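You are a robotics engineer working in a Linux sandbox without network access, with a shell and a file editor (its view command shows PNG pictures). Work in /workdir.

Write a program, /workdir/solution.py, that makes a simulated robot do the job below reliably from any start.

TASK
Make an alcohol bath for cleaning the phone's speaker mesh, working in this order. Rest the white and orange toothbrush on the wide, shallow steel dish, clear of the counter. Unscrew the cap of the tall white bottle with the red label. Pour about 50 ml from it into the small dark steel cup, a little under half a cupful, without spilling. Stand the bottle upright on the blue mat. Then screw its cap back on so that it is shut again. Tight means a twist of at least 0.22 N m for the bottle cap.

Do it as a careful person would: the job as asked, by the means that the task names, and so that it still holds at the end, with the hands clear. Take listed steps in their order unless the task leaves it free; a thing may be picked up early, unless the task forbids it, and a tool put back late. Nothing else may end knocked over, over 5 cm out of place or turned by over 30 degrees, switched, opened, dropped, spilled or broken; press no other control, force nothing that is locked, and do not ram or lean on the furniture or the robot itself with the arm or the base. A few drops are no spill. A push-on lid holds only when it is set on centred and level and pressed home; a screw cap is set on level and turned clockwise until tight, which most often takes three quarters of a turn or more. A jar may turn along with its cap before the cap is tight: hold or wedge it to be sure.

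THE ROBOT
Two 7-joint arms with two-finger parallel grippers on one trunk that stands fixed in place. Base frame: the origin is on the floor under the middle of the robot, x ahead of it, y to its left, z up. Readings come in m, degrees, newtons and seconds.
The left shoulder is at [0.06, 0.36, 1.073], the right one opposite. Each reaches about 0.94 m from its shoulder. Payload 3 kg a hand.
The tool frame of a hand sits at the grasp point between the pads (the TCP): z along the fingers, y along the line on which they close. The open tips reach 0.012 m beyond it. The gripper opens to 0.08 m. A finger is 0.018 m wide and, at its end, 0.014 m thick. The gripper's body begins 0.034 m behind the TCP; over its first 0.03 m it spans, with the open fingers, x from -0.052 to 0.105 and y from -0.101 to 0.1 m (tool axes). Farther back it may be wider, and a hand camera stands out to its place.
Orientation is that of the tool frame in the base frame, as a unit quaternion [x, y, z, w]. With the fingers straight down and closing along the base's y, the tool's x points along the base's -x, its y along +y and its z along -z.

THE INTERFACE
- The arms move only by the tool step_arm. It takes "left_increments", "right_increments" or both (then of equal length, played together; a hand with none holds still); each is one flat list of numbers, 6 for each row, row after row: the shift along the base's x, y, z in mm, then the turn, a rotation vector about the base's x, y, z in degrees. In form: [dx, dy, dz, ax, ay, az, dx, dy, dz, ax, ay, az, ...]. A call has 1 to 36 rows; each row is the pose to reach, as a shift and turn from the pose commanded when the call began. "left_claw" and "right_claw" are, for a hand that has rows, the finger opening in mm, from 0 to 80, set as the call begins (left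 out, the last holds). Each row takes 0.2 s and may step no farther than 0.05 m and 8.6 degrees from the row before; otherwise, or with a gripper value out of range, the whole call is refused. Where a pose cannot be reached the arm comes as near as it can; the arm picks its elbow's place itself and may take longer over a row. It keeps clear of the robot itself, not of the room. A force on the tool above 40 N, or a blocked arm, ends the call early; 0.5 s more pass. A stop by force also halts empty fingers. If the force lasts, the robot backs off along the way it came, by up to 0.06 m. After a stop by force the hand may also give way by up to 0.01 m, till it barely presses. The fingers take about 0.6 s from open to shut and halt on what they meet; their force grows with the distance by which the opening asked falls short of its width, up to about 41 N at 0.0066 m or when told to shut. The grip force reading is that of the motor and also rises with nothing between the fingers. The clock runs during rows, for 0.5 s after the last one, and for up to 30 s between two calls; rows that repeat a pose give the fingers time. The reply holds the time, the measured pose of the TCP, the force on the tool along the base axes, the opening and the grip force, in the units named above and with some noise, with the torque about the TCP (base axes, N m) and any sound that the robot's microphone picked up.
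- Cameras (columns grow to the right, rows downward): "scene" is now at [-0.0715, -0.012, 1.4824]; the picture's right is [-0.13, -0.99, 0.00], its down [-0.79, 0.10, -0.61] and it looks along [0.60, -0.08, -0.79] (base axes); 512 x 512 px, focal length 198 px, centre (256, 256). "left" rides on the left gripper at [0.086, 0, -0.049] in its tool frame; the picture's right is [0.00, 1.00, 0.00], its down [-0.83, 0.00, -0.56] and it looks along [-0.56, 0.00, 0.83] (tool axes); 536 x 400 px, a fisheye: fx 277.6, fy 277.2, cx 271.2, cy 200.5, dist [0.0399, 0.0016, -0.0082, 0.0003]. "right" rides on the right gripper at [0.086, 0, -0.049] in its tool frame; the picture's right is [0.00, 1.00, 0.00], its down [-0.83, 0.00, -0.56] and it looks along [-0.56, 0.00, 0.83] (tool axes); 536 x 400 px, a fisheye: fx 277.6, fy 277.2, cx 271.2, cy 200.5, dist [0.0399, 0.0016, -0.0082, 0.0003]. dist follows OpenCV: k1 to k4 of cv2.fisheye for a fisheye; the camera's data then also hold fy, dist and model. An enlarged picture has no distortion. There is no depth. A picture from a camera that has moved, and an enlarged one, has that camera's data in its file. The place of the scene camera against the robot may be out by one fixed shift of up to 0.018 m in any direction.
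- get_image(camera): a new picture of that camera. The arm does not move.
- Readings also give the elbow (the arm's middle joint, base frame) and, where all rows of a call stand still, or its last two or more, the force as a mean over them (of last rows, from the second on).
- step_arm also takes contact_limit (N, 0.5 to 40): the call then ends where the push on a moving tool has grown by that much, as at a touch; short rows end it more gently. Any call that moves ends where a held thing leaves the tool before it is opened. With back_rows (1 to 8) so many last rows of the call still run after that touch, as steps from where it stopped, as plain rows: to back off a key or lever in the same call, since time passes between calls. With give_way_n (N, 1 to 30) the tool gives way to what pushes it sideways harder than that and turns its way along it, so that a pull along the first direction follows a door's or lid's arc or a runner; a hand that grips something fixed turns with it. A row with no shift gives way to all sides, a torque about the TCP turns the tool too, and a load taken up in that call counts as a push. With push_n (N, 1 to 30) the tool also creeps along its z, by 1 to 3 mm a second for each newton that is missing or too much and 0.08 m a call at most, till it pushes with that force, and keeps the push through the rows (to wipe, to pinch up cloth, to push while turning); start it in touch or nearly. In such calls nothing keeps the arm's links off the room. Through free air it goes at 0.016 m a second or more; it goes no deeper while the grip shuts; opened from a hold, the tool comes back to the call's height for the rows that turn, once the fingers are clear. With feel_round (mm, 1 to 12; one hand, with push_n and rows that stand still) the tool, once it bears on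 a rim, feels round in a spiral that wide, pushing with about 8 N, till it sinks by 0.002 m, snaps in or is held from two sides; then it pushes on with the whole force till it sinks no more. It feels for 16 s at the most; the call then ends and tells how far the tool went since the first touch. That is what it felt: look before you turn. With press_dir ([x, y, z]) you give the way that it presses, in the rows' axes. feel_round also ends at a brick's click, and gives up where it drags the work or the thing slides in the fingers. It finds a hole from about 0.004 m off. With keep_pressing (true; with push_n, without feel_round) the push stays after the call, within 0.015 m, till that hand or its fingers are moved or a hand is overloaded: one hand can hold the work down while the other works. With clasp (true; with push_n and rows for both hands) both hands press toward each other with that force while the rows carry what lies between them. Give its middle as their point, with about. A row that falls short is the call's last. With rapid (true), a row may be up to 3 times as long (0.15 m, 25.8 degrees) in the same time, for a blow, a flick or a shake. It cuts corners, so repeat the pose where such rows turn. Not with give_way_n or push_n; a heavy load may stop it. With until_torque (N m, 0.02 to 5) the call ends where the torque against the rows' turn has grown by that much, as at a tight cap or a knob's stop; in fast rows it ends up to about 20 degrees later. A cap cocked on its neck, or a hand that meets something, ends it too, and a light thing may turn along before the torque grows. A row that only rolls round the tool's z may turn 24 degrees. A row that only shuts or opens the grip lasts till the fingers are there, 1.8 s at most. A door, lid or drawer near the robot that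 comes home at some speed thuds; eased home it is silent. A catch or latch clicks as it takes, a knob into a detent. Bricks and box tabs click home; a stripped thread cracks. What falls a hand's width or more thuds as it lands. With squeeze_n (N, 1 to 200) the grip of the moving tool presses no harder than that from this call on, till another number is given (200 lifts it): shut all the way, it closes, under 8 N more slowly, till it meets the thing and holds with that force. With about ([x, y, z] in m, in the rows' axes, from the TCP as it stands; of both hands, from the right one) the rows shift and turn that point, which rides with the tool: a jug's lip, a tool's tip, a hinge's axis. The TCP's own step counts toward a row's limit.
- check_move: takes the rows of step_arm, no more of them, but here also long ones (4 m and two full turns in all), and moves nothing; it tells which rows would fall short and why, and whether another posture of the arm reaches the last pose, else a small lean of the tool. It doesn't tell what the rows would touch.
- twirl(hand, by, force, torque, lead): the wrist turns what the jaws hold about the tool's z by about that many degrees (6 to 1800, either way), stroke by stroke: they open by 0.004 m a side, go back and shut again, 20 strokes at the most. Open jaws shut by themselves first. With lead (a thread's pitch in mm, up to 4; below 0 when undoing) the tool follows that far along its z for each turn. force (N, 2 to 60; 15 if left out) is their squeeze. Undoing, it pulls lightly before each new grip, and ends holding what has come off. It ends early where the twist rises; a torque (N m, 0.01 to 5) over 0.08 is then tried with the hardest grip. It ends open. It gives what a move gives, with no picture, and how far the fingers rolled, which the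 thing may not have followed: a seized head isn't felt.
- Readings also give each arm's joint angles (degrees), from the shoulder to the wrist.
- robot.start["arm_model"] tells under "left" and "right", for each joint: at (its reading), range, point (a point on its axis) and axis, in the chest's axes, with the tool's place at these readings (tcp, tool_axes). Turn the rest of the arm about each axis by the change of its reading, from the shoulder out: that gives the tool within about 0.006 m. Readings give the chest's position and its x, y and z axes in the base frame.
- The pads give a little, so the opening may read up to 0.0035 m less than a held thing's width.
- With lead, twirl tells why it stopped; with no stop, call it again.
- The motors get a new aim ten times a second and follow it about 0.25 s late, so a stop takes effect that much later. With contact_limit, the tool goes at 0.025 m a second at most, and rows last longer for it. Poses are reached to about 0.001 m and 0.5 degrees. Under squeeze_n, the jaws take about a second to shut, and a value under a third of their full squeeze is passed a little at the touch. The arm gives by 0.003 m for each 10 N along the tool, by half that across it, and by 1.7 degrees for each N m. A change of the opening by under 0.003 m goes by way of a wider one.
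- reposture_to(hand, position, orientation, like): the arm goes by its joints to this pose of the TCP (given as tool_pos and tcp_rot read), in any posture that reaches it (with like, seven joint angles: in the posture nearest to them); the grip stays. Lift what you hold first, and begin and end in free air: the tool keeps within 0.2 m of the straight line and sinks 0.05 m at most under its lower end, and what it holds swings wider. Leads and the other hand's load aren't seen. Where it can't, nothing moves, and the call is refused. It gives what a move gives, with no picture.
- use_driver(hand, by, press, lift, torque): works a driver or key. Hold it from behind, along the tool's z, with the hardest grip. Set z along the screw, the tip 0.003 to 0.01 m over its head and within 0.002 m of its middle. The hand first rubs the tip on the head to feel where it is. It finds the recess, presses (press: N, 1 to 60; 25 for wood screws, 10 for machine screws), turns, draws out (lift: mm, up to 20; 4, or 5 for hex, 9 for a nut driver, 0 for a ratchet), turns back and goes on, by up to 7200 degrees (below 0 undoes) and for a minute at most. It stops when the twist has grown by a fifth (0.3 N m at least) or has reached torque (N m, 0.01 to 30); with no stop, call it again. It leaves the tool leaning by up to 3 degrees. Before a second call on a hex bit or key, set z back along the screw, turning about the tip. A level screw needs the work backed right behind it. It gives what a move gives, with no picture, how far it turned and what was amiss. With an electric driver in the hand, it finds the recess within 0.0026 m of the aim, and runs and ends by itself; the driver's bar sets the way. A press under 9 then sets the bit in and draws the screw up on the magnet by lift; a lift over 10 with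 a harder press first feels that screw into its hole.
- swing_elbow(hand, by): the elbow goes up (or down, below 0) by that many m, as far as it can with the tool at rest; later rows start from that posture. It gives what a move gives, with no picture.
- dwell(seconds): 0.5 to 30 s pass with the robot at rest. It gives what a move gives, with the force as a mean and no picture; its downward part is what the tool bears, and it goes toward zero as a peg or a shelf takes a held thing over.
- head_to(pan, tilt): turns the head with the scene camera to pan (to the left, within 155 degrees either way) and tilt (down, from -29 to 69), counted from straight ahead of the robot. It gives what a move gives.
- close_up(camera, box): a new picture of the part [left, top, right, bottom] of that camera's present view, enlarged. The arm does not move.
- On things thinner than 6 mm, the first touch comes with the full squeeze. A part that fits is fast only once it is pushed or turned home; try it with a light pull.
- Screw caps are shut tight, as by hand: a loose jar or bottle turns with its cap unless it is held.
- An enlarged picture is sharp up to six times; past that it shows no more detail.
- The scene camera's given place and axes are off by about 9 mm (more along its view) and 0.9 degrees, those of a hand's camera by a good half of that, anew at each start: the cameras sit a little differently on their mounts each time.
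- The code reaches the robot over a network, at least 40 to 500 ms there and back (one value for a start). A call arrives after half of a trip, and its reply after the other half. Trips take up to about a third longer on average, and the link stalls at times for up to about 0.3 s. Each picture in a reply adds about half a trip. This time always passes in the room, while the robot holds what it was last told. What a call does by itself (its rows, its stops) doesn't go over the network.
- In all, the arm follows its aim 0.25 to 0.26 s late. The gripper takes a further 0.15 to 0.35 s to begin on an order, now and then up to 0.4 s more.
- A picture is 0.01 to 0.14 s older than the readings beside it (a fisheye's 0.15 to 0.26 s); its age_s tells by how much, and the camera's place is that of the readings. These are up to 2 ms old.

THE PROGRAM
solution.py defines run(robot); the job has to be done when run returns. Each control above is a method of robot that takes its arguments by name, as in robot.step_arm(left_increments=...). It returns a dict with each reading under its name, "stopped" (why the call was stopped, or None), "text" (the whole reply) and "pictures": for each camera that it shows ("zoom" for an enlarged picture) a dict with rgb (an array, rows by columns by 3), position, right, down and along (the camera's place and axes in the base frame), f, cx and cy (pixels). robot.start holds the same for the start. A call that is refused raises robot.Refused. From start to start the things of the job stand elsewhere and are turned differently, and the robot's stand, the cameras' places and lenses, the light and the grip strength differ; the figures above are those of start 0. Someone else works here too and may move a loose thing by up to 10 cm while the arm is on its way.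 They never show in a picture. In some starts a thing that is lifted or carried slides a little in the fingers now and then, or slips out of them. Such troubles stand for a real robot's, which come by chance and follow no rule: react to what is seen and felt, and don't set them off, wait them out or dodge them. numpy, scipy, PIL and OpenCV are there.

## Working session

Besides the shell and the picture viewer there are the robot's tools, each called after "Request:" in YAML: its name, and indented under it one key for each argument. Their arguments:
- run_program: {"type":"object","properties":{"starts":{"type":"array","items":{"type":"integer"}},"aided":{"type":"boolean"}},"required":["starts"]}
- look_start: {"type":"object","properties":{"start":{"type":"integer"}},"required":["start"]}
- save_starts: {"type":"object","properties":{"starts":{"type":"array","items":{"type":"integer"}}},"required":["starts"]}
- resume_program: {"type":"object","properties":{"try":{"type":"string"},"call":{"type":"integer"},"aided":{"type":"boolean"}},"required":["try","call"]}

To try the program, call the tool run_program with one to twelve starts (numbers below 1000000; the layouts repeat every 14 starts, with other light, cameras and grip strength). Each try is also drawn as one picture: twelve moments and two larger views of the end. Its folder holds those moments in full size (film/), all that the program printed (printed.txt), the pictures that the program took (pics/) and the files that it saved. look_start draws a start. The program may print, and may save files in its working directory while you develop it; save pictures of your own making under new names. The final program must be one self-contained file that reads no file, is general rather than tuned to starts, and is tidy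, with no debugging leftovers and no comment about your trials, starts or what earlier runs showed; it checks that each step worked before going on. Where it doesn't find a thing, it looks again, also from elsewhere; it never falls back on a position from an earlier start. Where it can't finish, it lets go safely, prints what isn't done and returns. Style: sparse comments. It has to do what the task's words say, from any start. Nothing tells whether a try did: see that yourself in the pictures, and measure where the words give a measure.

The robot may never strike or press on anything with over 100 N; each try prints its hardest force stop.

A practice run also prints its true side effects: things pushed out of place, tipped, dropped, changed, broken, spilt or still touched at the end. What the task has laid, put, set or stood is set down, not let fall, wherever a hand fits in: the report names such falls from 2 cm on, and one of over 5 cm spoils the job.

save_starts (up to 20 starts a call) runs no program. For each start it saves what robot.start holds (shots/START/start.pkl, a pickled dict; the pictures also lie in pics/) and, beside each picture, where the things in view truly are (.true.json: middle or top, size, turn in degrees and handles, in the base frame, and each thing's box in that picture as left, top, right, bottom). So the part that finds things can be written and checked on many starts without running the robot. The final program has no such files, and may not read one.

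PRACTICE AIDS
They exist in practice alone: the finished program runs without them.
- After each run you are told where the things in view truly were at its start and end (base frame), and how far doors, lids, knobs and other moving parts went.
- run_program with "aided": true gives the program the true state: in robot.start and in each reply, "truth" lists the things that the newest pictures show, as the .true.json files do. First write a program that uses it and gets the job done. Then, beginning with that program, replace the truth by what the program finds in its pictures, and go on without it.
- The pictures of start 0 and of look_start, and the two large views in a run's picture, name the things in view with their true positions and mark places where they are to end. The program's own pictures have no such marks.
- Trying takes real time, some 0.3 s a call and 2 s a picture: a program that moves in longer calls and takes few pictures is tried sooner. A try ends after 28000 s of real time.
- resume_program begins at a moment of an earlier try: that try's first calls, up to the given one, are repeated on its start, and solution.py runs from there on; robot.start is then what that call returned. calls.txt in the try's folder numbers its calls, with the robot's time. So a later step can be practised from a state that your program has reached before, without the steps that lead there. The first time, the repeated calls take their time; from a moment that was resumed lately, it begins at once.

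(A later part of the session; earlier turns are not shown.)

```bash
cd /workdir && cat dev/p6_job.py
```

```text
SHOULDERS = {'left': np.array([0.06, 0.36, 1.073]), 'right': np.array([0.06, -0.36, 1.073])}
AREAS = {'left': np.array([0.64, 0.12, 0.8]), 'right': np.array([0.60, -0.33, 0.8])}
BENCH = np.array([0.3, -0.75]), np.array([1.05, 0.45])
SURVEY = [(0.05, -0.03, -45, 8, 0.40), (0, 0.04, 0, -5, 0.48), (0.04, 0.04, 55, 8, 0.40),
          (-0.06, -0.02, 15, 30, 0.36), (0, 0, 0, 20, 0.43)]        # shift, yaw, lean, distance
SIDE_POSTURE = [-25, 20, 10, 140, 100, 80, 15]
LOW_HOLD, HIGH_HOLD = np.array([[-0.075, 0, 0.004], [-0.115, 0, 0.004]])    # the bottle's foot in the tool frame
CAP_REACH, CAP_GRIP, PITCH = 0.73, 0.004, 3
POUR_YAW, POUR_HEIGHT, OVER_CUP = 40, 0.12, 0.062
DOSE, ML_WEIGHT = 50, 0.0077                                        # ml, and N for each
BRUSH_LEAN, MAT_YAW = 15, 75


class Bench(Rig):
    """Finds the things and keeps their last known places."""

    def __init__(self, robot):
        super().__init__(robot)
        self.level, self.place, self.tail = 0.8, {}, None
        self.views, self.outline, self.blue = [], None, None

    def survey(self):
        views = {hand: [self.camera(hand)] for hand in AREAS}
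        levels = {}
        for shift in (0, -0.06, 0.06):
            for dx, dy, yaw, lean, distance in SURVEY:
                self.go_both(*(viewpoint(area + [dx, dy + shift, 0], fingers_down(yaw, lean), distance)
                               for area in AREAS.values()))
                for hand in AREAS:
                    views[hand].insert(0, self.look(hand))
            for hand, area in AREAS.items():
                result = calibrate(views[hand], area, counter_level(views[hand], area))
                if result:
                    self.mount[hand], levels[hand] = result
            if len(levels) == 2 and abs(levels['left'] - levels['right']) < 0.004:
                break
        else:
            raise Trouble('the cameras could not be calibrated')
        self.level = (levels['left'] + levels['right']) / 2
        self.views = views['left'] + views['right']
        for name in ('mat', 'brush', 'dish', 'bottle', 'cup'):
            self.spot(name, self.views, *BENCH)

    def spot(self, name, views, low, high):
        """Notes the thing's place if the views show it within these bounds."""
        found = getattr(self, 'spot_' + name)(views, low, high)
        if found is not None:
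            self.place[name] = at_height(found, self.level)
        return found is not None

    def spot_mat(self, views, low, high):
        grid = Grid(low, high, 0.003)
        found = find_mat(views, grid, self.level)
        if found is None:
            return None
        self.outline, self.blue = found[0], (grid, found[1])
        return (self.outline.min(0) + self.outline.max(0)) / 2

    def spot_brush(self, views, low, high):
        middle, tail, score = find_brush(views, Grid(low - 0.08, high + 0.08, 0.0025), self.level)
        if score < 0.5:
            return None
        self.tail = tail
        return middle

    def spot_dish(self, views, low, high):
        centre, score = find_rings(views, Grid(low - 0.06, high + 0.06, 0.002), self.level + DISH_H, DISH_R)[0]
        return centre if score > 0.3 else None

    def spot_bottle(self, views, low, high):
        if 'bottle' in self.place:
            foot, share = fit_bottle(views, self.place['bottle'])
            if share > 0.33 and flat_distance(foot, self.place['bottle']) < 0.012:
                return foot
        foot, score = find_bottle(views, Grid(low, high, 0.005), self.level)
        if score < 0.4:
            return None
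        foot, share = fit_bottle(views, foot)
        return foot if share > 0.3 else None

    def spot_cup(self, views, low, high):
        for centre, score in find_rings(views, Grid(low - 0.03, high + 0.03, 0.0015), self.level + CUP_H, CUP_R, 4):
            rim = self.fit_rim(views[-1].hand, centre)[0] if score > 0.35 else None
            if rim is not None:
                return rim
        return None

    def fit_rim(self, hand, rim):
        """The middle of the cup's bright rim, if a close-up shows it about here, and that close-up."""
        view = self.zoom(hand, rim + 0.028 * UP, 0.15)
        rim, share = find_ring(view, rim, CUP_R, 'line', 0.009, moves=np.eye(3)[:2])
        return rim if share > 0.5 else None, view

    def glance(self, hand, name):
        """Looks for the thing round its last place without moving."""
        near, reach = self.place[name][:2], 0.28 if name == 'mat' else 0.14
        return self.spot(name, [self.look(hand)], near - reach, near + reach)

    def seek(self, hand, name):
        """Looks for the thing from several sides above its last place, then over the whole bench."""
        spots = [self.place[name]] if name in self.place else []
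        spots += [AREAS[hand] + [0, dy, 0] for dy in (0, -0.15, 0.15)]
        self.go(hand, (at_height(self.pose(hand)[0], max(self.pose(hand)[0][2], self.level + 0.27)), None))
        for target in spots:
            views = []
            for side in (0, 40, -40):
                yaw = bearing(target - SHOULDERS[hand]) + side
                self.follow(hand, [viewpoint(target, fingers_down(yaw, 8), 0.41)])
                views.append(self.look(hand))
                if len(views) > 1 and self.spot(name, views, target[:2] - 0.22, target[:2] + 0.22):
                    return
        raise Trouble(f'the {name} was not found')

    def refind(self, hand, name):
        if name not in self.place or not self.glance(hand, name):
            self.seek(hand, name)


class Job(Bench):
    def __init__(self, robot):
        super().__init__(robot)
        self.yaw, self.hold = None, None
        self.stand, self.sound_grip = None, False       # yaw and hold at which the bottle last stood
        self.tilt, self.full, self.poured = 0, None, 0

    def park(self):
        p = self.pose('left')[0]
        self.go('left', (at_height(p, max(p[2], self.level + 0.28)), None),
                viewpoint(AREAS['left'] + [-0.04, 0.04, 0], fingers_down(-50, 12), 0.42))

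    # The brush

    def lay_brush(self):
        for _ in range(5):
            for name in ('dish', 'brush'):
                if name not in self.place:
                    self.seek('left', name)
            if self.pick_brush():
                self.put_brush()
                if self.brush_on_dish():
                    return self.park()
            self.grip('left', 36)
            self.seek('left', 'brush')
        raise Trouble('the toothbrush would not stay on the dish')

    def brush_grip(self, rise):
        yaw = bearing(self.tail)
        yaw = yaw - 180 if 40 < yaw < 160 else yaw
        return self.place['brush'] + (0.0175 + rise) * UP, fingers_down(yaw, BRUSH_LEAN)

    def pick_brush(self):
        for _ in range(4):
            for rise in (0.12, 0.05):
                before = self.place['brush']
                self.go('left', self.brush_grip(rise), claw=36)
                if not self.glance('left', 'brush'):
                    return False
                if flat_distance(before, self.place['brush']) > 0.015:
                    break
            else:
                self.go('left', self.brush_grip(0.015), step=0.02)
                self.follow('left', [self.brush_grip(-0.007)], step=0.0015, contact_limit=3)
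                self.go('left', (self.pose('left')[0] + 0.002 * UP, None))
                return 0.003 < self.grip('left', 0) < 0.024
        return False

    def dish_grip(self, rise, slope):
        """One end of the brush on the dish's floor, the other over its far rim."""
        outward = bearing(self.place['dish'] - SHOULDERS['left'])
        point = self.place['dish'] + 0.032 * heading(outward) + (0.019 + 0.09 * np.sin(np.radians(slope)) + rise) * UP
        return point, fingers_down(outward + 180, BRUSH_LEAN + slope)

    def put_brush(self):
        self.follow('left', [(self.pose('left')[0] + 0.03 * UP, None)], step=0.01)
        for _ in range(4):
            before = self.place['dish']
            slope = 17 if flat_distance(before, SHOULDERS['left']) < 0.86 else 27
            p, r = self.dish_grip(0.04, slope)
            here = self.pose('left')[0]
            stopped = self.follow('left', [(at_height(0.8 * here + 0.2 * p, p[2]), None), (p, r)], step=0.025, spin=6)
            if self.width('left') < 0.003:
                return
            if stopped:
                raise Trouble(f'the toothbrush could not be brought to the dish ({stopped})')
            self.refind('left', 'dish')
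            if flat_distance(before, self.place['dish']) < 0.012:
                break
        else:
            raise Trouble('the dish did not stay in one place')
        self.follow('left', [self.dish_grip(0.02, slope)], step=0.01)
        self.follow('left', [self.dish_grip(-0.006, slope)], step=0.0015, contact_limit=2.5)
        self.grip('left', 36)
        self.go('left', (self.pose('left')[0] + 0.03 * UP, None), step=0.01)

    def brush_on_dish(self):
        views, dish = [], self.place['dish']
        self.go('left', (at_height(self.pose('left')[0], self.level + 0.13), None))
        for side in (-0.05, 0.05):
            outward = bearing(dish - SHOULDERS['left'])
            p, r = viewpoint(dish, fingers_down(outward + 180, 48), 0.25)
            self.follow('left', [(p + side * r[:, 1], r)])
            views.append(self.look('left'))
        self.spot('dish', views, dish[:2] - 0.14, dish[:2] + 0.14)
        area, height = orange_in_dish(views, self.place['dish'])
        return area > 0.00006 and height < 0.058

    # The bottle

    def side_grip(self, foot, back=0.0):
        r = fingers_level(self.yaw)
        return foot - r @ (self.hold + [0, 0, back]), r

    def cup_in_way(self, foot, yaw):
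        offset = self.place['cup'] - foot
        return offset @ heading(yaw) < 0.04 and abs(offset @ heading(yaw + 90)) < 0.15

    def easy_yaw(self, foot):
        """A way for the fingers that leaves the right wrist neither too near the shoulder nor too far."""
        return next((yaw for yaw in range(45, 90, 5)
                     if flat_distance(foot - 0.33 * heading(yaw), SHOULDERS['right']) > 0.27), 90)

    def take_bottle(self):
        self.refind('right', 'cup')
        self.refind('right', 'bottle')
        for _ in range(6):
            foot = self.place['bottle']
            self.yaw = self.easy_yaw(foot)
            self.hold = HIGH_HOLD if self.cup_in_way(foot, self.yaw) else LOW_HOLD
            above = at_height(self.side_grip(foot, 0.12)[0], self.level + 0.27)
            self.repose('right', above, fingers_down(self.yaw + 180, 70), SIDE_POSTURE)
            for back in (0.12, 0.065, 0):
                if not self.glance('right', 'bottle'):
                    self.back_out(0)
                    self.seek('right', 'bottle')
                    break
                if flat_distance(foot, self.place['bottle']) > 0.015:
                    self.back_out(0)
                    break
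                goal = self.side_grip(self.place['bottle'], back)
                if back:
                    self.go('right', goal, step=0.025, claw=80)
                else:
                    self.go('right', self.side_grip(self.place['bottle'], 0.055), step=0.01)
                    self.follow('right', [goal], step=0.006, contact_limit=3)
            else:
                if self.close_on_bottle():
                    return
                self.back_out(0.07)
        raise Trouble('the bottle could not be gripped')

    def close_on_bottle(self):
        self.grip('right', 0)
        self.stand, self.sound_grip = (self.yaw, self.hold), True
        return self.holds_bottle()

    def holds_bottle(self):
        return 0.066 < self.width('right') < 0.076

    def back_out(self, distance):
        self.grip('right', 80)
        p, r = self.pose('right')
        p = p - distance * r[:, 2]
        self.go('right', (p, r), (at_height(p, self.level + 0.27), r), step=0.025)

    def held_foot(self):
        p, r = self.pose('right')
        return p + r @ self.hold

    def work_spot(self):
        """A bare place on the counter where the left hand reaches the cap and the right one fits low."""
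        grid = Grid(*BENCH, 0.005)
        points = grid.points(self.level)
        rims = [self.place[name] + radius * spokes(UP, 12)
                for name, radius in (('bottle', BOTTLE_R + 0.006), ('cup', CUP_R), ('dish', DISH_R))]
        cost = 4 * clutter_map(self.views, grid, self.level) + np.linalg.norm(points - self.place['bottle'], axis=-1)
        cost += 50 * np.maximum(BOTTLE_R - depth_in(grid, np.vstack([self.outline] + rims)), 0)
        cost += 50 * np.maximum(BOTTLE_R + 0.008 + depth_in(grid, self.outline), 0)
        cost += 20 * np.maximum(np.linalg.norm((points - SHOULDERS['left'])[..., :2], axis=-1) - CAP_REACH, 0)
        for spot, _ in grid.peaks(-cost, self.level, 40, 0.008):
            for yaw in range(50, 20, -5):
                if not self.cup_in_way(spot, yaw) and flat_distance(spot, self.place['cup']) > 0.1:
                    return spot, yaw
        raise Trouble('there is no free place to open the bottle')

    def check_bottle(self):
        """Notes where the bottle sits in the fingers."""
        if not self.holds_bottle():
            raise Slipped('the bottle slipped out of the fingers')
        hold, score = fit_grip(self.look('right'), *self.pose('right'))
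        if score > 0.4:
            self.hold = hold
        if self.sound_grip and (-self.hold[0] > min(0.045 - self.stand[1][0], 0.135) or self.hold[2] > 0.0105):
            self.sound_grip = False
            raise Slipped('the bottle kept sliding in the fingers')

    def handle(self, step):
        """Does a step with the bottle, and begins it again with a new grip after a slip."""
        for attempt in range(6):
            try:
                if attempt and self.holds_bottle():
                    self.put_back()
                elif attempt:
                    self.place['bottle'] = at_height(self.held_foot(), self.level)
                    self.park()
                    self.back_out(0.07)
                    self.take_bottle()
                return step()
            except Slipped as slip:
                last = slip
        raise last

    def lift(self, height):
        self.go('right', self.side_grip(at_height(self.held_foot(), self.level + height)), step=0.008)
        self.check_bottle()

    def carry(self, foot, yaw):
        """Moves the upright bottle in stages, and lifts it by as much as it slides."""
        self.yaw, bumps = yaw, 0
        for _ in range(12):
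            start, hold = self.held_foot(), self.hold
            part = min(0.2 / max(flat_distance(start, foot), 1e-6), 1)
            stage = at_height(start + part * (foot - start), max(foot[2], start[2] + part * (foot[2] - start[2])))
            way = [self.side_grip(stage)]
            if stage[2] > start[2] + 0.005:
                way.insert(0, (self.pose('right')[0] + (stage[2] - start[2]) * UP, None))
            stopped = self.follow('right', way, step=0.012, spin=2.5, contact_limit=6)
            self.check_bottle()
            if stopped:
                bumps += 1
                foot = foot + 0.01 * UP
            elif part == 1 and self.hold[0] > hold[0] - 0.008:
                return
            if bumps > 3:
                break
        raise Trouble(f'the bottle could not be carried ({stopped})')

    def travel(self, foot, yaw):
        """Carries the bottle there high enough to clear the cup, and round the cup if that lies between."""
        self.tip_up()
        self.park()
        if self.held_foot()[2] < self.level + 0.02:
            self.lift(OVER_CUP)
        y = self.held_foot()[1]
        way = [self.place['cup'] + 0.125 * heading(a) + OVER_CUP * UP for a in (55, 0)]
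        for spot in way if y > foot[1] else way[::-1]:
            if (spot[1] - y) * (foot[1] - spot[1]) > 0:
                self.carry(spot, POUR_YAW)
        self.carry(foot, yaw)

    def set_down(self, spot, hold):
        """Stands the bottle on the spot below it, lets it settle on its foot and grips it again."""
        self.follow('right', [self.side_grip(spot - 0.03 * UP)], step=0.002, contact_limit=3)
        if self.wait(1) > 1.2:
            self.follow('right', [(self.pose('right')[0] - 0.004 * UP, None)], step=0.001, contact_limit=3)
        self.place['bottle'] = at_height(self.held_foot(), spot[2])
        self.grip('right', 80)
        self.hold = hold
        self.go('right', self.side_grip(self.place['bottle']), step=0.01)
        if not self.close_on_bottle():
            raise Slipped('the bottle was lost as it was set down')

    def put_back(self):
        spot, (yaw, hold), self.sound_grip = self.place['bottle'], self.stand, False
        if flat_distance(self.held_foot(), spot) > 0.02:
            self.travel(spot + 0.03 * UP, yaw)
        self.set_down(at_height(self.held_foot(), spot[2]), hold)

    def bring_near(self):
        spot, yaw = self.work_spot()
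        self.lift(0.03)
        self.sound_grip = False
        self.carry(spot + 0.03 * UP, yaw)
        self.set_down(spot, LOW_HOLD)

    # The cap

    def find_top(self, height, radius, feature):
        """The middle of the cap or the mouth; looks from two opposite sides cancel the camera's error."""
        centre = self.place['bottle'] + height * UP
        for rise in (0.055, 0.08):
            fits = []
            for yaw in (-210, -30) if wrist_yaw(self.pose('left')[1]) < -120 else (-30, -210):
                self.go('left', (centre + rise * UP, fingers_down(yaw)), step=0.03)
                fits.append(find_ring(self.zoom('left', centre, 0.07), centre, radius, feature, 0.012))
            found = [c for c, share in fits if share > 0.6 and abs(c[2] - centre[2]) < 0.006]
            if found and flat_distance(found[0], found[-1]) < 0.005:
                return np.mean(found, 0)
        return None

    def holds_cap(self):
        return 0.028 < self.width('left') < 0.036

    def unscrew(self):
        for _ in range(4):
            top = self.find_top(CAP_TOP, CAP_R, 'fall')
            if top is None:
                raise Trouble('the cap was not found on the bottle')
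            self.go('left', (top + 0.02 * UP, None))
            self.follow('left', [(top - CAP_GRIP * UP, None)], step=0.003, contact_limit=4)
            self.call('twirl', hand='left', by=-900, force=40, lead=-PITCH)
            self.go('left', (self.pose('left')[0] + 0.05 * UP, None), step=0.005)
            if self.holds_cap():
                return self.find_mouth_top()
            self.grip('left', 50)
        raise Trouble('the cap did not come off')

    def find_mouth_top(self):
        mouth = self.find_top(BOTTLE_H, MOUTH_R, 'rise')
        if mouth is None:
            raise Trouble('the open mouth was not seen')
        return mouth

    def open_bottle(self):
        self.take_bottle()
        self.handle(self.bring_near)
        self.go('left', (self.place['bottle'] + 0.28 * UP, fingers_down(-170)), claw=50)
        self.unscrew()

    def seat_cap(self, mouth):
        """Lowers the cap over the neck, feeling round for it if it lands on the rim."""
        r, rim = fingers_down(-120), mouth + (CAP_H - CAP_GRIP) * UP
        self.go('left', (mouth + 0.055 * UP, r), (rim + 0.008 * UP, r), step=0.02)
        for _ in range(5):
            if not self.holds_cap():
                raise Trouble('the cap slipped out of the fingers')
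            self.trim('left', rim + 0.006 * UP, r)
            self.follow('left', [(rim - 0.014 * UP, r)], step=0.001, contact_limit=3)
            if self.pose('left')[0][2] > rim[2] - 0.007:
                self.call('step_arm', left_increments=[0] * 12, push_n=5, feel_round=4)
            if self.pose('left')[0][2] < rim[2] - 0.007:
                break
        self.grip('left', 44)

    def screw_on(self, mouth):
        """True if the cap came tight and sits home."""
        self.seat_cap(mouth)
        shut = mouth + (CAP_TOP - BOTTLE_H) * UP
        self.follow('left', [(shut + (0.002 - CAP_GRIP) * UP, None)], step=0.002, contact_limit=3)
        for _ in range(2):
            reply = self.call('twirl', hand='left', by=1080, force=30, torque=0.35, lead=PITCH)
            tight = 'torque asked' in (reply['stopped'] or '')
            if tight:
                break
        self.grip('left', 55)
        self.go('left', (self.pose('left')[0] + 0.05 * UP, None), step=0.01)
        top = self.find_top(CAP_TOP, CAP_R, 'fall')
        return tight and top is not None and top[2] < shut[2] + 0.003

    def shut_bottle(self):
        self.go('left', (self.place['bottle'] + 0.28 * UP, None))
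        mouth = self.find_mouth_top()
        for attempt in range(3):
            if self.screw_on(self.unscrew() if attempt else mouth):
                break
        else:
            raise Trouble('the cap would not sit home and tight')
        self.park()
        self.back_out(0.07)
        if not self.glance('left', 'bottle') and not self.glance('right', 'bottle'):
            self.seek('left', 'bottle')
        if flat_distance(self.place['bottle'], mouth) > 0.03:
            raise Trouble('the bottle did not stay in its place')

    # The pour

    def watch_cup(self):
        """Takes the left camera to where it sees the cup's far wall; False if it does not see the cup."""
        for _ in range(3):
            cup = self.place['cup']
            far = flat_distance(cup, SHOULDERS['left'])
            yaw = bearing(cup - SHOULDERS['left']) - np.interp(far, [0.9, 1.05], [25, 8])
            away = max(far - 0.69, 0.3)
            r = fingers_down(yaw, -28)
            eye = cup - away * heading(yaw) + (CUP_H + 1.04 * away) * UP
            self.follow('left', [(eye - r @ CAMERA, r)])
            if not (self.read_cup() or self.glance('left', 'cup')):
                return False
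            if flat_distance(cup, self.place['cup']) < 0.02:
                return True
        return False

    def read_cup(self):
        """A close-up of the cup and the lip above it, if the rim is still about where it was."""
        rim, view = self.fit_rim('left', self.place['cup'] + CUP_H * UP)
        if rim is None:
            return None
        self.place['cup'] = at_height(rim, self.level)
        return view

    def pour_grip(self, tilt, back=0.0):
        """The bottle tipped to the left of the fingers; at no `back` its lip is over the cup's middle when level."""
        grip, depth = -self.hold[0], self.hold[2]
        along = (BOTTLE_H - grip + 0.003 + back) * heading(POUR_YAW + 90) + depth * heading(POUR_YAW)
        rise = max(back / 2, (grip - 0.06) * np.cos(np.radians(tilt)))
        return self.place['cup'] - along + (POUR_HEIGHT + rise) * UP, fingers_level(POUR_YAW, -tilt)

    def find_mouth(self, view=None):
        """Notes where the mouth sits in the right hand, in case the bottle has slid or turned."""
        p, r = self.pose('right')
        mouth, reach = self.held_foot() + BOTTLE_H * r[:, 0], 0.008 if view else 0.03
        view = view or self.zoom('left', mouth, 0.11)
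        mouth, share = find_ring(view, mouth, MOUTH_R, 'rise', reach, r[:, 0], r.T[[0, 2]])
        if share > 0.4:
            self.hold = (mouth - p) @ r - [BOTTLE_H, 0, 0]
        return share > 0.4

    def on_aim(self, view):
        """True if the close-up shows the cup, and the mouth where it pours into it."""
        return bool(view) and self.find_mouth(view) and flat_distance(self.pour_grip(90)[0], self.pose('right')[0]) < 0.006

    def beside_cup(self, back=0.03):
        p, r = self.pour_grip(0, back)
        return at_height(p + r @ self.hold, self.level + OVER_CUP)

    def tip_up(self):
        upright = self.pose('right')[1][2, 0]
        if upright < 0.98:
            way = [self.pour_grip(60, 0.02)] if upright < 0.5 else []
            self.go('right', *way, self.pour_grip(0, 0.03), step=0.01, spin=4)
            self.check_bottle()

    def aim(self, tilt):
        """Tips the bottle to just short of pouring, checking cup and mouth on the way."""
        aside = 0.03
        for _ in range(6):
            self.tip_up()
            if not self.watch_cup():
                aside = min(aside + 0.06, 0.15)
                self.carry(self.beside_cup(aside), POUR_YAW)
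                continue
            self.carry(self.beside_cup(), POUR_YAW)
            if not self.read_cup():
                continue
            self.go('right', self.pour_grip(tilt - 12, 0.02), spin=4)
            self.check_bottle()
            if self.find_mouth() and self.read_cup():
                self.go('right', self.pour_grip(tilt), step=0.008, spin=2)
                self.trim('right', *self.pour_grip(tilt))
                view = self.read_cup()
                if self.on_aim(view):
                    return view
        raise Trouble('the bottle could not be brought over the cup')

    def tip(self, tilt):
        self.call('step_arm', right_increments=self.rows('right', [self.pour_grip(tilt)]))

    def wall(self, view):
        return far_wall(view, self.place['cup'] + CUP_H * UP)

    def gauge(self, view, before):
        return max(cup_volume(before, self.wall(view)), self.poured)

    def run_out(self, before):
        """Tips on by ever smaller steps, each once the level is at rest; the weight guards against a misread level."""
        weights, levels = [], []
        self.go('right', self.pour_grip(self.tilt), spin=2)
        while self.tilt < 110:
            weights.append(self.wait(1))
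            view = self.read_cup()
            if not self.on_aim(view):
                break
            felt = (self.full - np.mean(weights[-6:])) / ML_WEIGHT
            levels.append(max(self.gauge(view, before), felt - 15 - 30 / len(weights)))
            lack = DOSE - levels[-1]
            if lack < 1.5:
                break
            count = 2 if max(levels) < 1 else 3
            if len(levels) > 9 or len(levels) >= count and np.ptp(levels[-count:]) < 2.6:
                if lack < 4:
                    break
                reached = np.degrees(np.arccos(self.pose('right')[1][2, 0]))
                self.tilt, levels = max(self.tilt, reached) + np.clip(lack / 33, 0.2, 1.5), []
                self.tip(self.tilt)
        self.tip(self.tilt - 6)

    def fill_cup(self):
        if self.stand[1] is HIGH_HOLD:
            self.bring_near()
        self.travel(self.beside_cup(), POUR_YAW)
        dry = float(np.interp(self.wait(5), [2.6, 5], [81, 40]))
        self.tilt, view = max(self.tilt, dry), None
        for _ in range(6):
            if not self.on_aim(view):
                before = self.wall(self.aim(dry))
            self.full = self.full or (self.wait(30) + self.wait(30)) / 2
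            self.run_out(before)
            felt = (self.full - self.wait(30)) / ML_WEIGHT
            view = self.read_cup()
            seen = self.gauge(view, before) if view else felt
            self.poured = seen if abs(seen - felt) < 15 else felt
            if self.poured > DOSE - 5:
                return

    def pour(self):
        self.handle(self.fill_cup)
        if self.poured < DOSE - 15:
            raise Trouble(f'the cup holds only about {self.poured:.0f} ml')
        if self.poured > DOSE + 15:
            print('Not done right: too much was poured.')

    # The mat

    def mat_spot(self):
        self.refind('left', 'mat')
        grid, inside = self.blue
        points = grid.points(self.level)
        worth = np.minimum(inside, 0.055) - 0.15 * np.linalg.norm(points - self.place['mat'], axis=-1)
        worth += 0.5 * np.minimum(np.linalg.norm(points - self.place['dish'], axis=-1), 0.2)
        return grid.peaks(worth, self.level + MAT_H / 2, 1, 0.01)[0][0]

    def bring_to_mat(self):
        self.tip_up()
        self.park()
        spot = self.mat_spot()
        self.travel(spot + 0.035 * UP, MAT_YAW)
        self.set_down(spot, LOW_HOLD)

    def stand_bottle(self):
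        self.handle(self.bring_to_mat)

    # Giving up

    def free_right(self):
        if self.holds_bottle():
            self.put_back()
        if self.pose('right')[0][2] < self.level + 0.2:
            self.back_out(0.07)

    def free_left(self):
        if self.state['left_finger_force'] > 10 and self.width('left') > 0.003:
            self.park()
            spot = self.place['mat'] + [-0.04, 0.11, 0]
            self.go('left', (spot + 0.28 * UP, fingers_down(-90)), (spot + 0.05 * UP, None), step=0.025)
            self.follow('left', [(spot, None)], step=0.002, contact_limit=3)
        self.grip('left', 55)
        self.park()

    def let_go(self):
        """Sets down what is held and clears the hands."""
        for free in (self.free_right, self.free_left):
            try:
                free()
            except (Trouble, self.robot.Refused) as trouble:
                print(f'A hand could not be cleared: {trouble}.')


def run(robot):
    job = Job(robot)
    steps = [('finding the things', job.survey),
             ('resting the toothbrush on the dish', job.lay_brush),
             ('opening the bottle', job.open_bottle),
             ('pouring 50 ml into the cup', job.pour),
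             ('standing the bottle on the mat', job.stand_bottle),
             ('shutting the bottle', job.shut_bottle)]
    for i, (_, step) in enumerate(steps):
        try:
            step()
        except (Trouble, robot.Refused) as trouble:
            job.let_go()
            print(f'Stopped: {trouble}. Not done: {", ".join(name for name, _ in steps[i:])}.')
            return
    print(f'Done: the cup holds about {job.poured:.0f} ml.')
```

```bash
cd /workdir && cat dev/p2_view.py dev/p3_find.py
```

```text
class View:
    """A picture with its camera; `mount` is the camera's error (shift, rotation vector) in its own axes."""

    def __init__(self, picture, hand, mount):
        self.data, self.hand = picture, hand
        self.rgb = picture['rgb'].astype(np.float32)
        self.f = np.array([picture['f'], picture.get('fy', picture['f'])])
        self.centre = np.array([picture['cx'], picture['cy']]) - 0.5
        self.dist = picture['dist'] if picture.get('model') == 'fisheye' else None
        self.remount(mount)

    def remount(self, mount):
        u, _, vt = np.linalg.svd(np.column_stack([self.data[k] for k in ('right', 'down', 'along')]))
        self.eye = self.data['position'] + u @ vt @ mount[:3]
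        self.axes = u @ vt @ Rotation.from_rotvec(mount[3:]).as_matrix()

    def _warp(self, t):
        k = self.dist
        return t * (1 + t**2 * (k[0] + t**2 * (k[1] + t**2 * (k[2] + t**2 * k[3]))))

    def project(self, points):
        c = (np.asarray(points, float) - self.eye) @ self.axes
        if self.dist is None:
            scale = 1 / np.maximum(c[..., 2], 1e-6)
        else:
            r = np.hypot(c[..., 0], c[..., 1]) + 1e-12
            scale = self._warp(np.minimum(np.arctan2(r, c[..., 2]), 1.5)) / r
        return c[..., :2] * scale[..., None] * self.f + self.centre

    def rays(self, pixels):
        n = (np.asarray(pixels, float) - self.centre) / self.f
        if self.dist is not None:
            d = np.linalg.norm(n, axis=-1, keepdims=True) + 1e-12
            t = d
            for _ in range(6):
                t = t * d / self._warp(t)
            n = n * np.tan(t) / d
        return unit(np.concatenate([n, np.ones_like(n[..., :1])], -1)) @ self.axes.T

    def covers(self, pixels, fingers=True):
        """False outside the picture and where the hand's own fingers may be."""
        h, w = self.rgb.shape[:2]
        x, y = pixels[..., 0], pixels[..., 1]
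        inside = (x > 1) & (x < w - 2) & (y > 1) & (y < h - 2)
        if self.dist is not None:
            inside &= (y < 255) | ((y < 345) & (abs(x - self.centre[0]) < 75)) | (not fingers)
            inside &= np.linalg.norm((pixels - self.centre) / self.f, axis=-1) < 1.03
        return inside

    def sample(self, pixels, image=None):
        image = self.rgb if image is None else image
        p = np.clip(pixels, -10, 2000).astype(np.float32).reshape(-1, pixels.shape[-2], 2)
        out = cv2.remap(image, p[..., 0], p[..., 1], cv2.INTER_LINEAR, borderMode=cv2.BORDER_REPLICATE)
        return out.reshape(pixels.shape[:-1] + image.shape[2:])

    def plan(self, grid, z, fingers=True):
        """The picture laid flat on the level z, and where that is valid."""
        pixels = self.project(grid.points(z))
        return self.sample(pixels), self.covers(pixels, fingers)


class Grid:
    """A level raster: rows along x, columns along y."""

    def __init__(self, low, high, step):
        self.low, self.step = np.array(low[:2], float), step
        self.shape = tuple(np.ceil((np.array(high[:2]) - self.low) / step).astype(int))

    @classmethod
    def around(cls, point, reach, step):
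        return cls(np.array(point[:2]) - reach, np.array(point[:2]) + reach, step)

    def place(self, cells, z):
        xy = self.low + np.asarray(cells, float) * self.step
        return np.concatenate([xy, np.full_like(xy[..., :1], z)], -1)

    def points(self, z):
        return self.place(np.moveaxis(np.indices(self.shape), 0, -1), z)

    def peaks(self, score, z, count, apart):
        score, found = score.copy(), []
        for _ in range(count):
            cell = np.unravel_index(np.argmax(score), score.shape)
            found.append((self.place(cell, z), float(score[cell])))
            cv2.circle(score, (int(cell[1]), int(cell[0])), int(apart / self.step), -1e3, -1)
        return found


def blur(image, sigma):
    return cv2.GaussianBlur(image, (0, 0), sigma)


def texture(view, grid, z, sigma):
    image, valid = view.plan(grid, z)
    grey = np.sqrt(image.mean(2) + 4)
    return blur(grey, 0.8) - blur(grey, sigma), valid


def counter_level(views, middle):
    """The level at which the views agree best."""
    grid = Grid.around(middle, 0.25, 0.004)

    def agreement(z):
        maps = [texture(v, grid, z, 4) for v in views]
        maps = [np.clip(t, -1, 1) * valid for t, valid in maps]
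        return sum((a * b).sum() for i, a in enumerate(maps) for b in maps[:i])
    return max(np.arange(0.70, 0.90, 0.008), key=agreement)


def calibrate(views, middle, level):
    """The camera's mount error and the counter's level, from patches seen in several views."""
    grid, half, search = Grid.around(middle, 0.33, 0.00125), 10, 14
    mount = np.zeros(6)
    for _ in range(2):
        maps = [texture(v, grid, level, 5) for v in views]
        usable = [ndimage.minimum_filter(valid, 2 * half + 9, mode='constant') for _, valid in maps]
        mask = usable[0].astype(np.uint8)
        edge = half + search + 1
        mask[:edge], mask[-edge:], mask[:, :edge], mask[:, -edge:] = 0, 0, 0, 0
        corners = cv2.goodFeaturesToTrack(maps[0][0], 400, 0.004, 9, mask=mask, blockSize=9)
        tracks = []
        for c, r in corners.reshape(-1, 2).astype(int):
            patch = maps[0][0][r - half:r + half + 1, c - half:c + half + 1]
            track = np.full((len(views), 2), np.nan)
            track[0] = r, c
            for i in range(1, len(views)):
                window = maps[i][0][r - edge + 1:r + edge, c - edge + 1:c + edge]
                match = cv2.matchTemplate(window, patch, cv2.TM_CCOEFF_NORMED)
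                a, b = np.unravel_index(np.argmax(match), match.shape)
                if usable[i][r, c] and match[a, b] > 0.8 and 0 < min(a, b) and max(a, b) < 2 * search:
                    track[i] = (r + a - search + crest(*match[a - 1:a + 2, b]),
                                c + b - search + crest(*match[a, b - 1:b + 2]))
            if np.isfinite(track[:, 0]).sum() >= 3:
                tracks.append(track)
        if len(tracks) < 25:
            return None
        tracks = np.array(tracks)
        seen = np.isfinite(tracks[..., 0])
        cells = np.where(seen[..., None], tracks, tracks[:, :1])
        pixels = [v.project(grid.place(cells[:, i], level)) for i, v in enumerate(views)]

        def meet(m):
            for v in views:
                v.remount(m)
            rays = np.stack([v.rays(p) for v, p in zip(views, pixels)], 1)
            across = (np.eye(3) - rays[..., None] * rays[..., None, :]) * seen[..., None, None]
            eyes = np.array([v.eye for v in views])
            points = np.linalg.solve(across.sum(1), np.einsum('nvij,vj->ni', across, eyes)[..., None])[..., 0]
            return points, np.einsum('nvij,nvj->nvi', across, points[:, None] - eyes)

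        def misses(m):
            return np.r_[meet(m)[1][seen].ravel() * 1000, m[:3] * 20, m[3:] * 10]
        mount = least_squares(misses, mount, loss='cauchy', f_scale=0.25, x_scale=0.005).x
        points, miss = meet(mount)
        good = np.linalg.norm(miss, axis=2).max(1) < 0.0009
        if good.sum() < max(20, 0.3 * len(good)):
            return None
        level = float(np.percentile(points[good, 2], 20))
    return mount, level


def crest(a, b, c):
    """Offset of the top of the parabola through three neighbours."""
    return np.clip(0.5 * (a - c) / np.minimum(a - 2 * b + c, -1e-9), -1, 1)


def ring_map(view, grid, z, radius):
    """How well the edges on the level z follow a circle round each cell (0 to 1), and the share in view."""
    image, valid = view.plan(grid, z, fingers=False)
    grey = blur(np.log(image.mean(2) + 15), 0.8)
    gr, gc = np.gradient(grey)
    slope = (gr + 1j * gc) ** 2
    slope = slope / (abs(slope) + 0.015 ** 2) * valid
    n = int(radius / grid.step) + 5
    offset = np.add.outer(np.arange(-n, n + 1), 1j * np.arange(-n, n + 1))
    ring = np.exp(-0.5 * ((abs(offset) - radius / grid.step) / 1.2) ** 2)
    ring /= ring.sum()
    wave = ring * np.exp(2j * np.angle(offset))

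    def sweep(a, kernel):
        return cv2.filter2D(a.astype(np.float32), -1, kernel.astype(np.float32), borderType=cv2.BORDER_CONSTANT)
    return sweep(slope.real, wave.real) + sweep(slope.imag, wave.imag), sweep(valid, ring)


def find_rings(views, grid, z, radius, count=3):
    maps = [ring_map(v, grid, z, radius) for v in views]
    score = sum(m for m, _ in maps) / np.maximum(sum(s for _, s in maps), 0.5 * len(views) + 0.3)
    return grid.peaks(score, z, count, radius)


def whiteness(view):
    return np.log(blur(0.6 * view.rgb.min(2) + 0.4 * view.rgb.max(2), 0.7) + 15)


def find_bottle(views, grid, level):
    """The foot whose two flanks best part something white from something darker, and how well (0 to 1)."""
    feet, total, count = grid.points(level), 0, 0
    for view in views:
        white = whiteness(view)
        lit = np.median(white) + 0.35
        away = (feet - view.eye) * [1, 1, 0]
        far = np.maximum(np.linalg.norm(away, axis=-1, keepdims=True), 1e-6)
        sine = np.minimum(BOTTLE_R / far, 1)
        for side in (-1, 1):
            out = (side * np.sqrt(1 - sine**2) * np.cross(away, UP) - sine * away) / far
            for h in np.arange(0.015, 0.14, 0.02):
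                inner, outer = (view.project(feet + h * UP + r * out) for r in (BOTTLE_R - 0.007, BOTTLE_R + 0.007))
                seen = view.covers(inner) & view.covers(outer) & (sine[..., 0] < 0.7)
                a, b = view.sample(inner, white), view.sample(outer, white)
                total = total + seen * np.clip(np.minimum(a - b, 2 * (a - lit)) / 0.5, -0.5, 1)
                count = count + seen
    return grid.peaks(total / np.maximum(count, 7 * len(views) + 4), level, 1, BOTTLE_R)[0]


def colours(image):
    """Soft masks of the mat's blue, the brush's orange, and white."""
    r, g, b = np.moveaxis(image + 8, -1, 0)
    top, low = image.max(-1) + 8, image.min(-1) + 8
    blue = (np.minimum(g, b) > 1.45 * r) & (g > 0.6 * b) & (b > 0.75 * g) & (g > 60)
    hue = (g - b) / np.maximum(r - b, 1)
    orange = np.clip((r / b - 1.3) / 0.5, 0, 1) * (hue > 0.24) * (hue < 0.62) * (r > 80)
    white = np.clip((low / top - 0.6) / 0.15, 0, 1) * np.clip((low - 75) / 40, 0, 1)
    return blue, orange.astype(np.float32), white.astype(np.float32)


def mean_plan(views, grid, z, feature):
    plans = [v.plan(grid, z) for v in views]
    return sum(feature(image) * valid for image, valid in plans) / np.maximum(sum(valid for _, valid in plans), 1)


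def find_brush(views, grid, level):
    """The brush's middle, the way to its tail and the match (0 to 1): orange tail, orange and white waist, white neck."""
    z = level + 0.011
    orange = mean_plan(views, grid, z, lambda image: colours(image)[1]).astype(np.float32)
    white = mean_plan(views, grid, z, lambda image: colours(image)[2]).astype(np.float32)
    body = np.minimum(orange + white, 1)
    n = int(0.1 / grid.step)
    offset = np.moveaxis(np.indices((2 * n + 1, 2 * n + 1)) - n, 0, -1) * grid.step

    def match(angle):
        along, across = offset @ heading(angle)[:2], abs(offset @ heading(angle + 90)[:2])

        def mean(image, start, end, inner, outer):
            kernel = ((along > start) & (along < end) & (across >= inner) & (across < outer)).astype(np.float32)
            return cv2.filter2D(image, -1, kernel / kernel.sum(), borderType=cv2.BORDER_CONSTANT)
        line = mean(body, -0.085, 0.09, 0, 0.005) - mean(body, -0.085, 0.09, 0.011, 0.018)
        tail = mean(orange, 0.04, 0.085, 0, 0.005) - mean(orange, -0.085, -0.04, 0, 0.005)
        neck = np.minimum(mean(white, -0.07, -0.04, 0, 0.005), mean(white, 0.01, 0.035, 0, 0.005))
        return grid.peaks(np.minimum(line * 0.7 + tail * 0.3, 3 * np.minimum(tail, neck)), z, 1, 0.01)[0] + (angle,)
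    middle, score, angle = max((match(a) for a in range(0, 360, 6)), key=lambda m: m[1])

    offset = (grid.points(z) - middle)[..., :2]
    along, across = offset @ heading(angle)[:2], offset @ heading(angle + 90)[:2]
    near = (abs(along) < 0.085) & (abs(across) < 0.012) & (body > 0.4)
    patch = orange * (along > 0.028) * (along < 0.11) * (abs(across) < 0.012)
    if near.sum() < 30 or patch.sum() < 10:
        return middle, heading(angle), 0.0
    axis = np.linalg.svd(offset[near] - offset[near].mean(0), full_matrices=False)[2][0]
    axis *= np.sign(axis @ heading(angle)[:2])
    waist = np.tensordot(patch, offset) @ axis / patch.sum() - BRUSH_PATCH
    beside = offset[near & (abs(offset @ axis - waist) < 0.02)]
    if len(beside) == 0:
        return middle, heading(angle), 0.0
    centre = beside.mean(0) + axis * (waist - beside.mean(0) @ axis)
    return middle + np.r_[centre, 0], np.r_[axis, 0], score


def orange_in_dish(views, dish):
    """The area and the height of the orange on which the views agree within the dish's rim."""
    grid = Grid.around(dish, DISH_R, 0.0015)
    inside = np.linalg.norm(grid.points(dish[2]) - dish, axis=-1) < DISH_R - 0.005

    def area(height):
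        masks = [colours(v.plan(grid, dish[2] + height)[0])[1] for v in views]
        return float((np.min(masks, 0) * inside).sum()) * grid.step**2
    return max((area(height), height) for height in np.arange(0.005, 0.1, 0.005))


def find_mat(views, grid, level):
    """The mat's outline, and for each cell how far it lies inside bare blue."""
    blue = mean_plan(views, grid, level + MAT_H, lambda image: colours(image)[0]) > 0.5
    labels, count = ndimage.label(ndimage.binary_closing(blue, iterations=1))
    if count == 0:
        return None
    mat = labels == 1 + np.argmax(np.bincount(labels.ravel())[1:])
    if mat.sum() * grid.step**2 < 0.02:
        return None
    outline = cv2.convexHull(np.argwhere(mat).astype(np.int32))[:, 0]
    return grid.place(outline, level), ndimage.distance_transform_edt(mat) * grid.step


def clutter_map(views, grid, level):
    """The share of things other than bare counter under a bottle that stands on each cell."""
    plans = [v.plan(grid, level) for v in views]
    stack = np.array([np.where(valid[..., None], np.log(blur(image, 1) + 10), np.nan) for image, valid in plans])
    seen = np.isfinite(stack[..., 0]).any(0)
    bare = np.nanmedian(stack, axis=(1, 2), keepdims=True)
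    change = np.nan_to_num(stack - bare, nan=9)
    shade = change.mean(-1)
    tint = np.linalg.norm(change - shade[..., None], axis=-1)
    odd = (np.maximum(abs(shade - 0.1) / 0.45, tint / 0.13).min(0) > 1) | ~seen
    n = int((BOTTLE_R + 0.012) / grid.step)
    disc = cv2.getStructuringElement(cv2.MORPH_ELLIPSE, (2 * n + 1, 2 * n + 1)).astype(np.float32)
    return cv2.filter2D(odd.astype(np.float32), -1, disc / disc.sum())


def depth_in(grid, points):
    """How far each cell lies inside the points' convex hull; below zero outside."""
    faces = ConvexHull(points[:, :2]).equations
    return -(grid.points(0)[..., :2] @ faces[:, :2].T + faces[:, 2]).max(-1)
```

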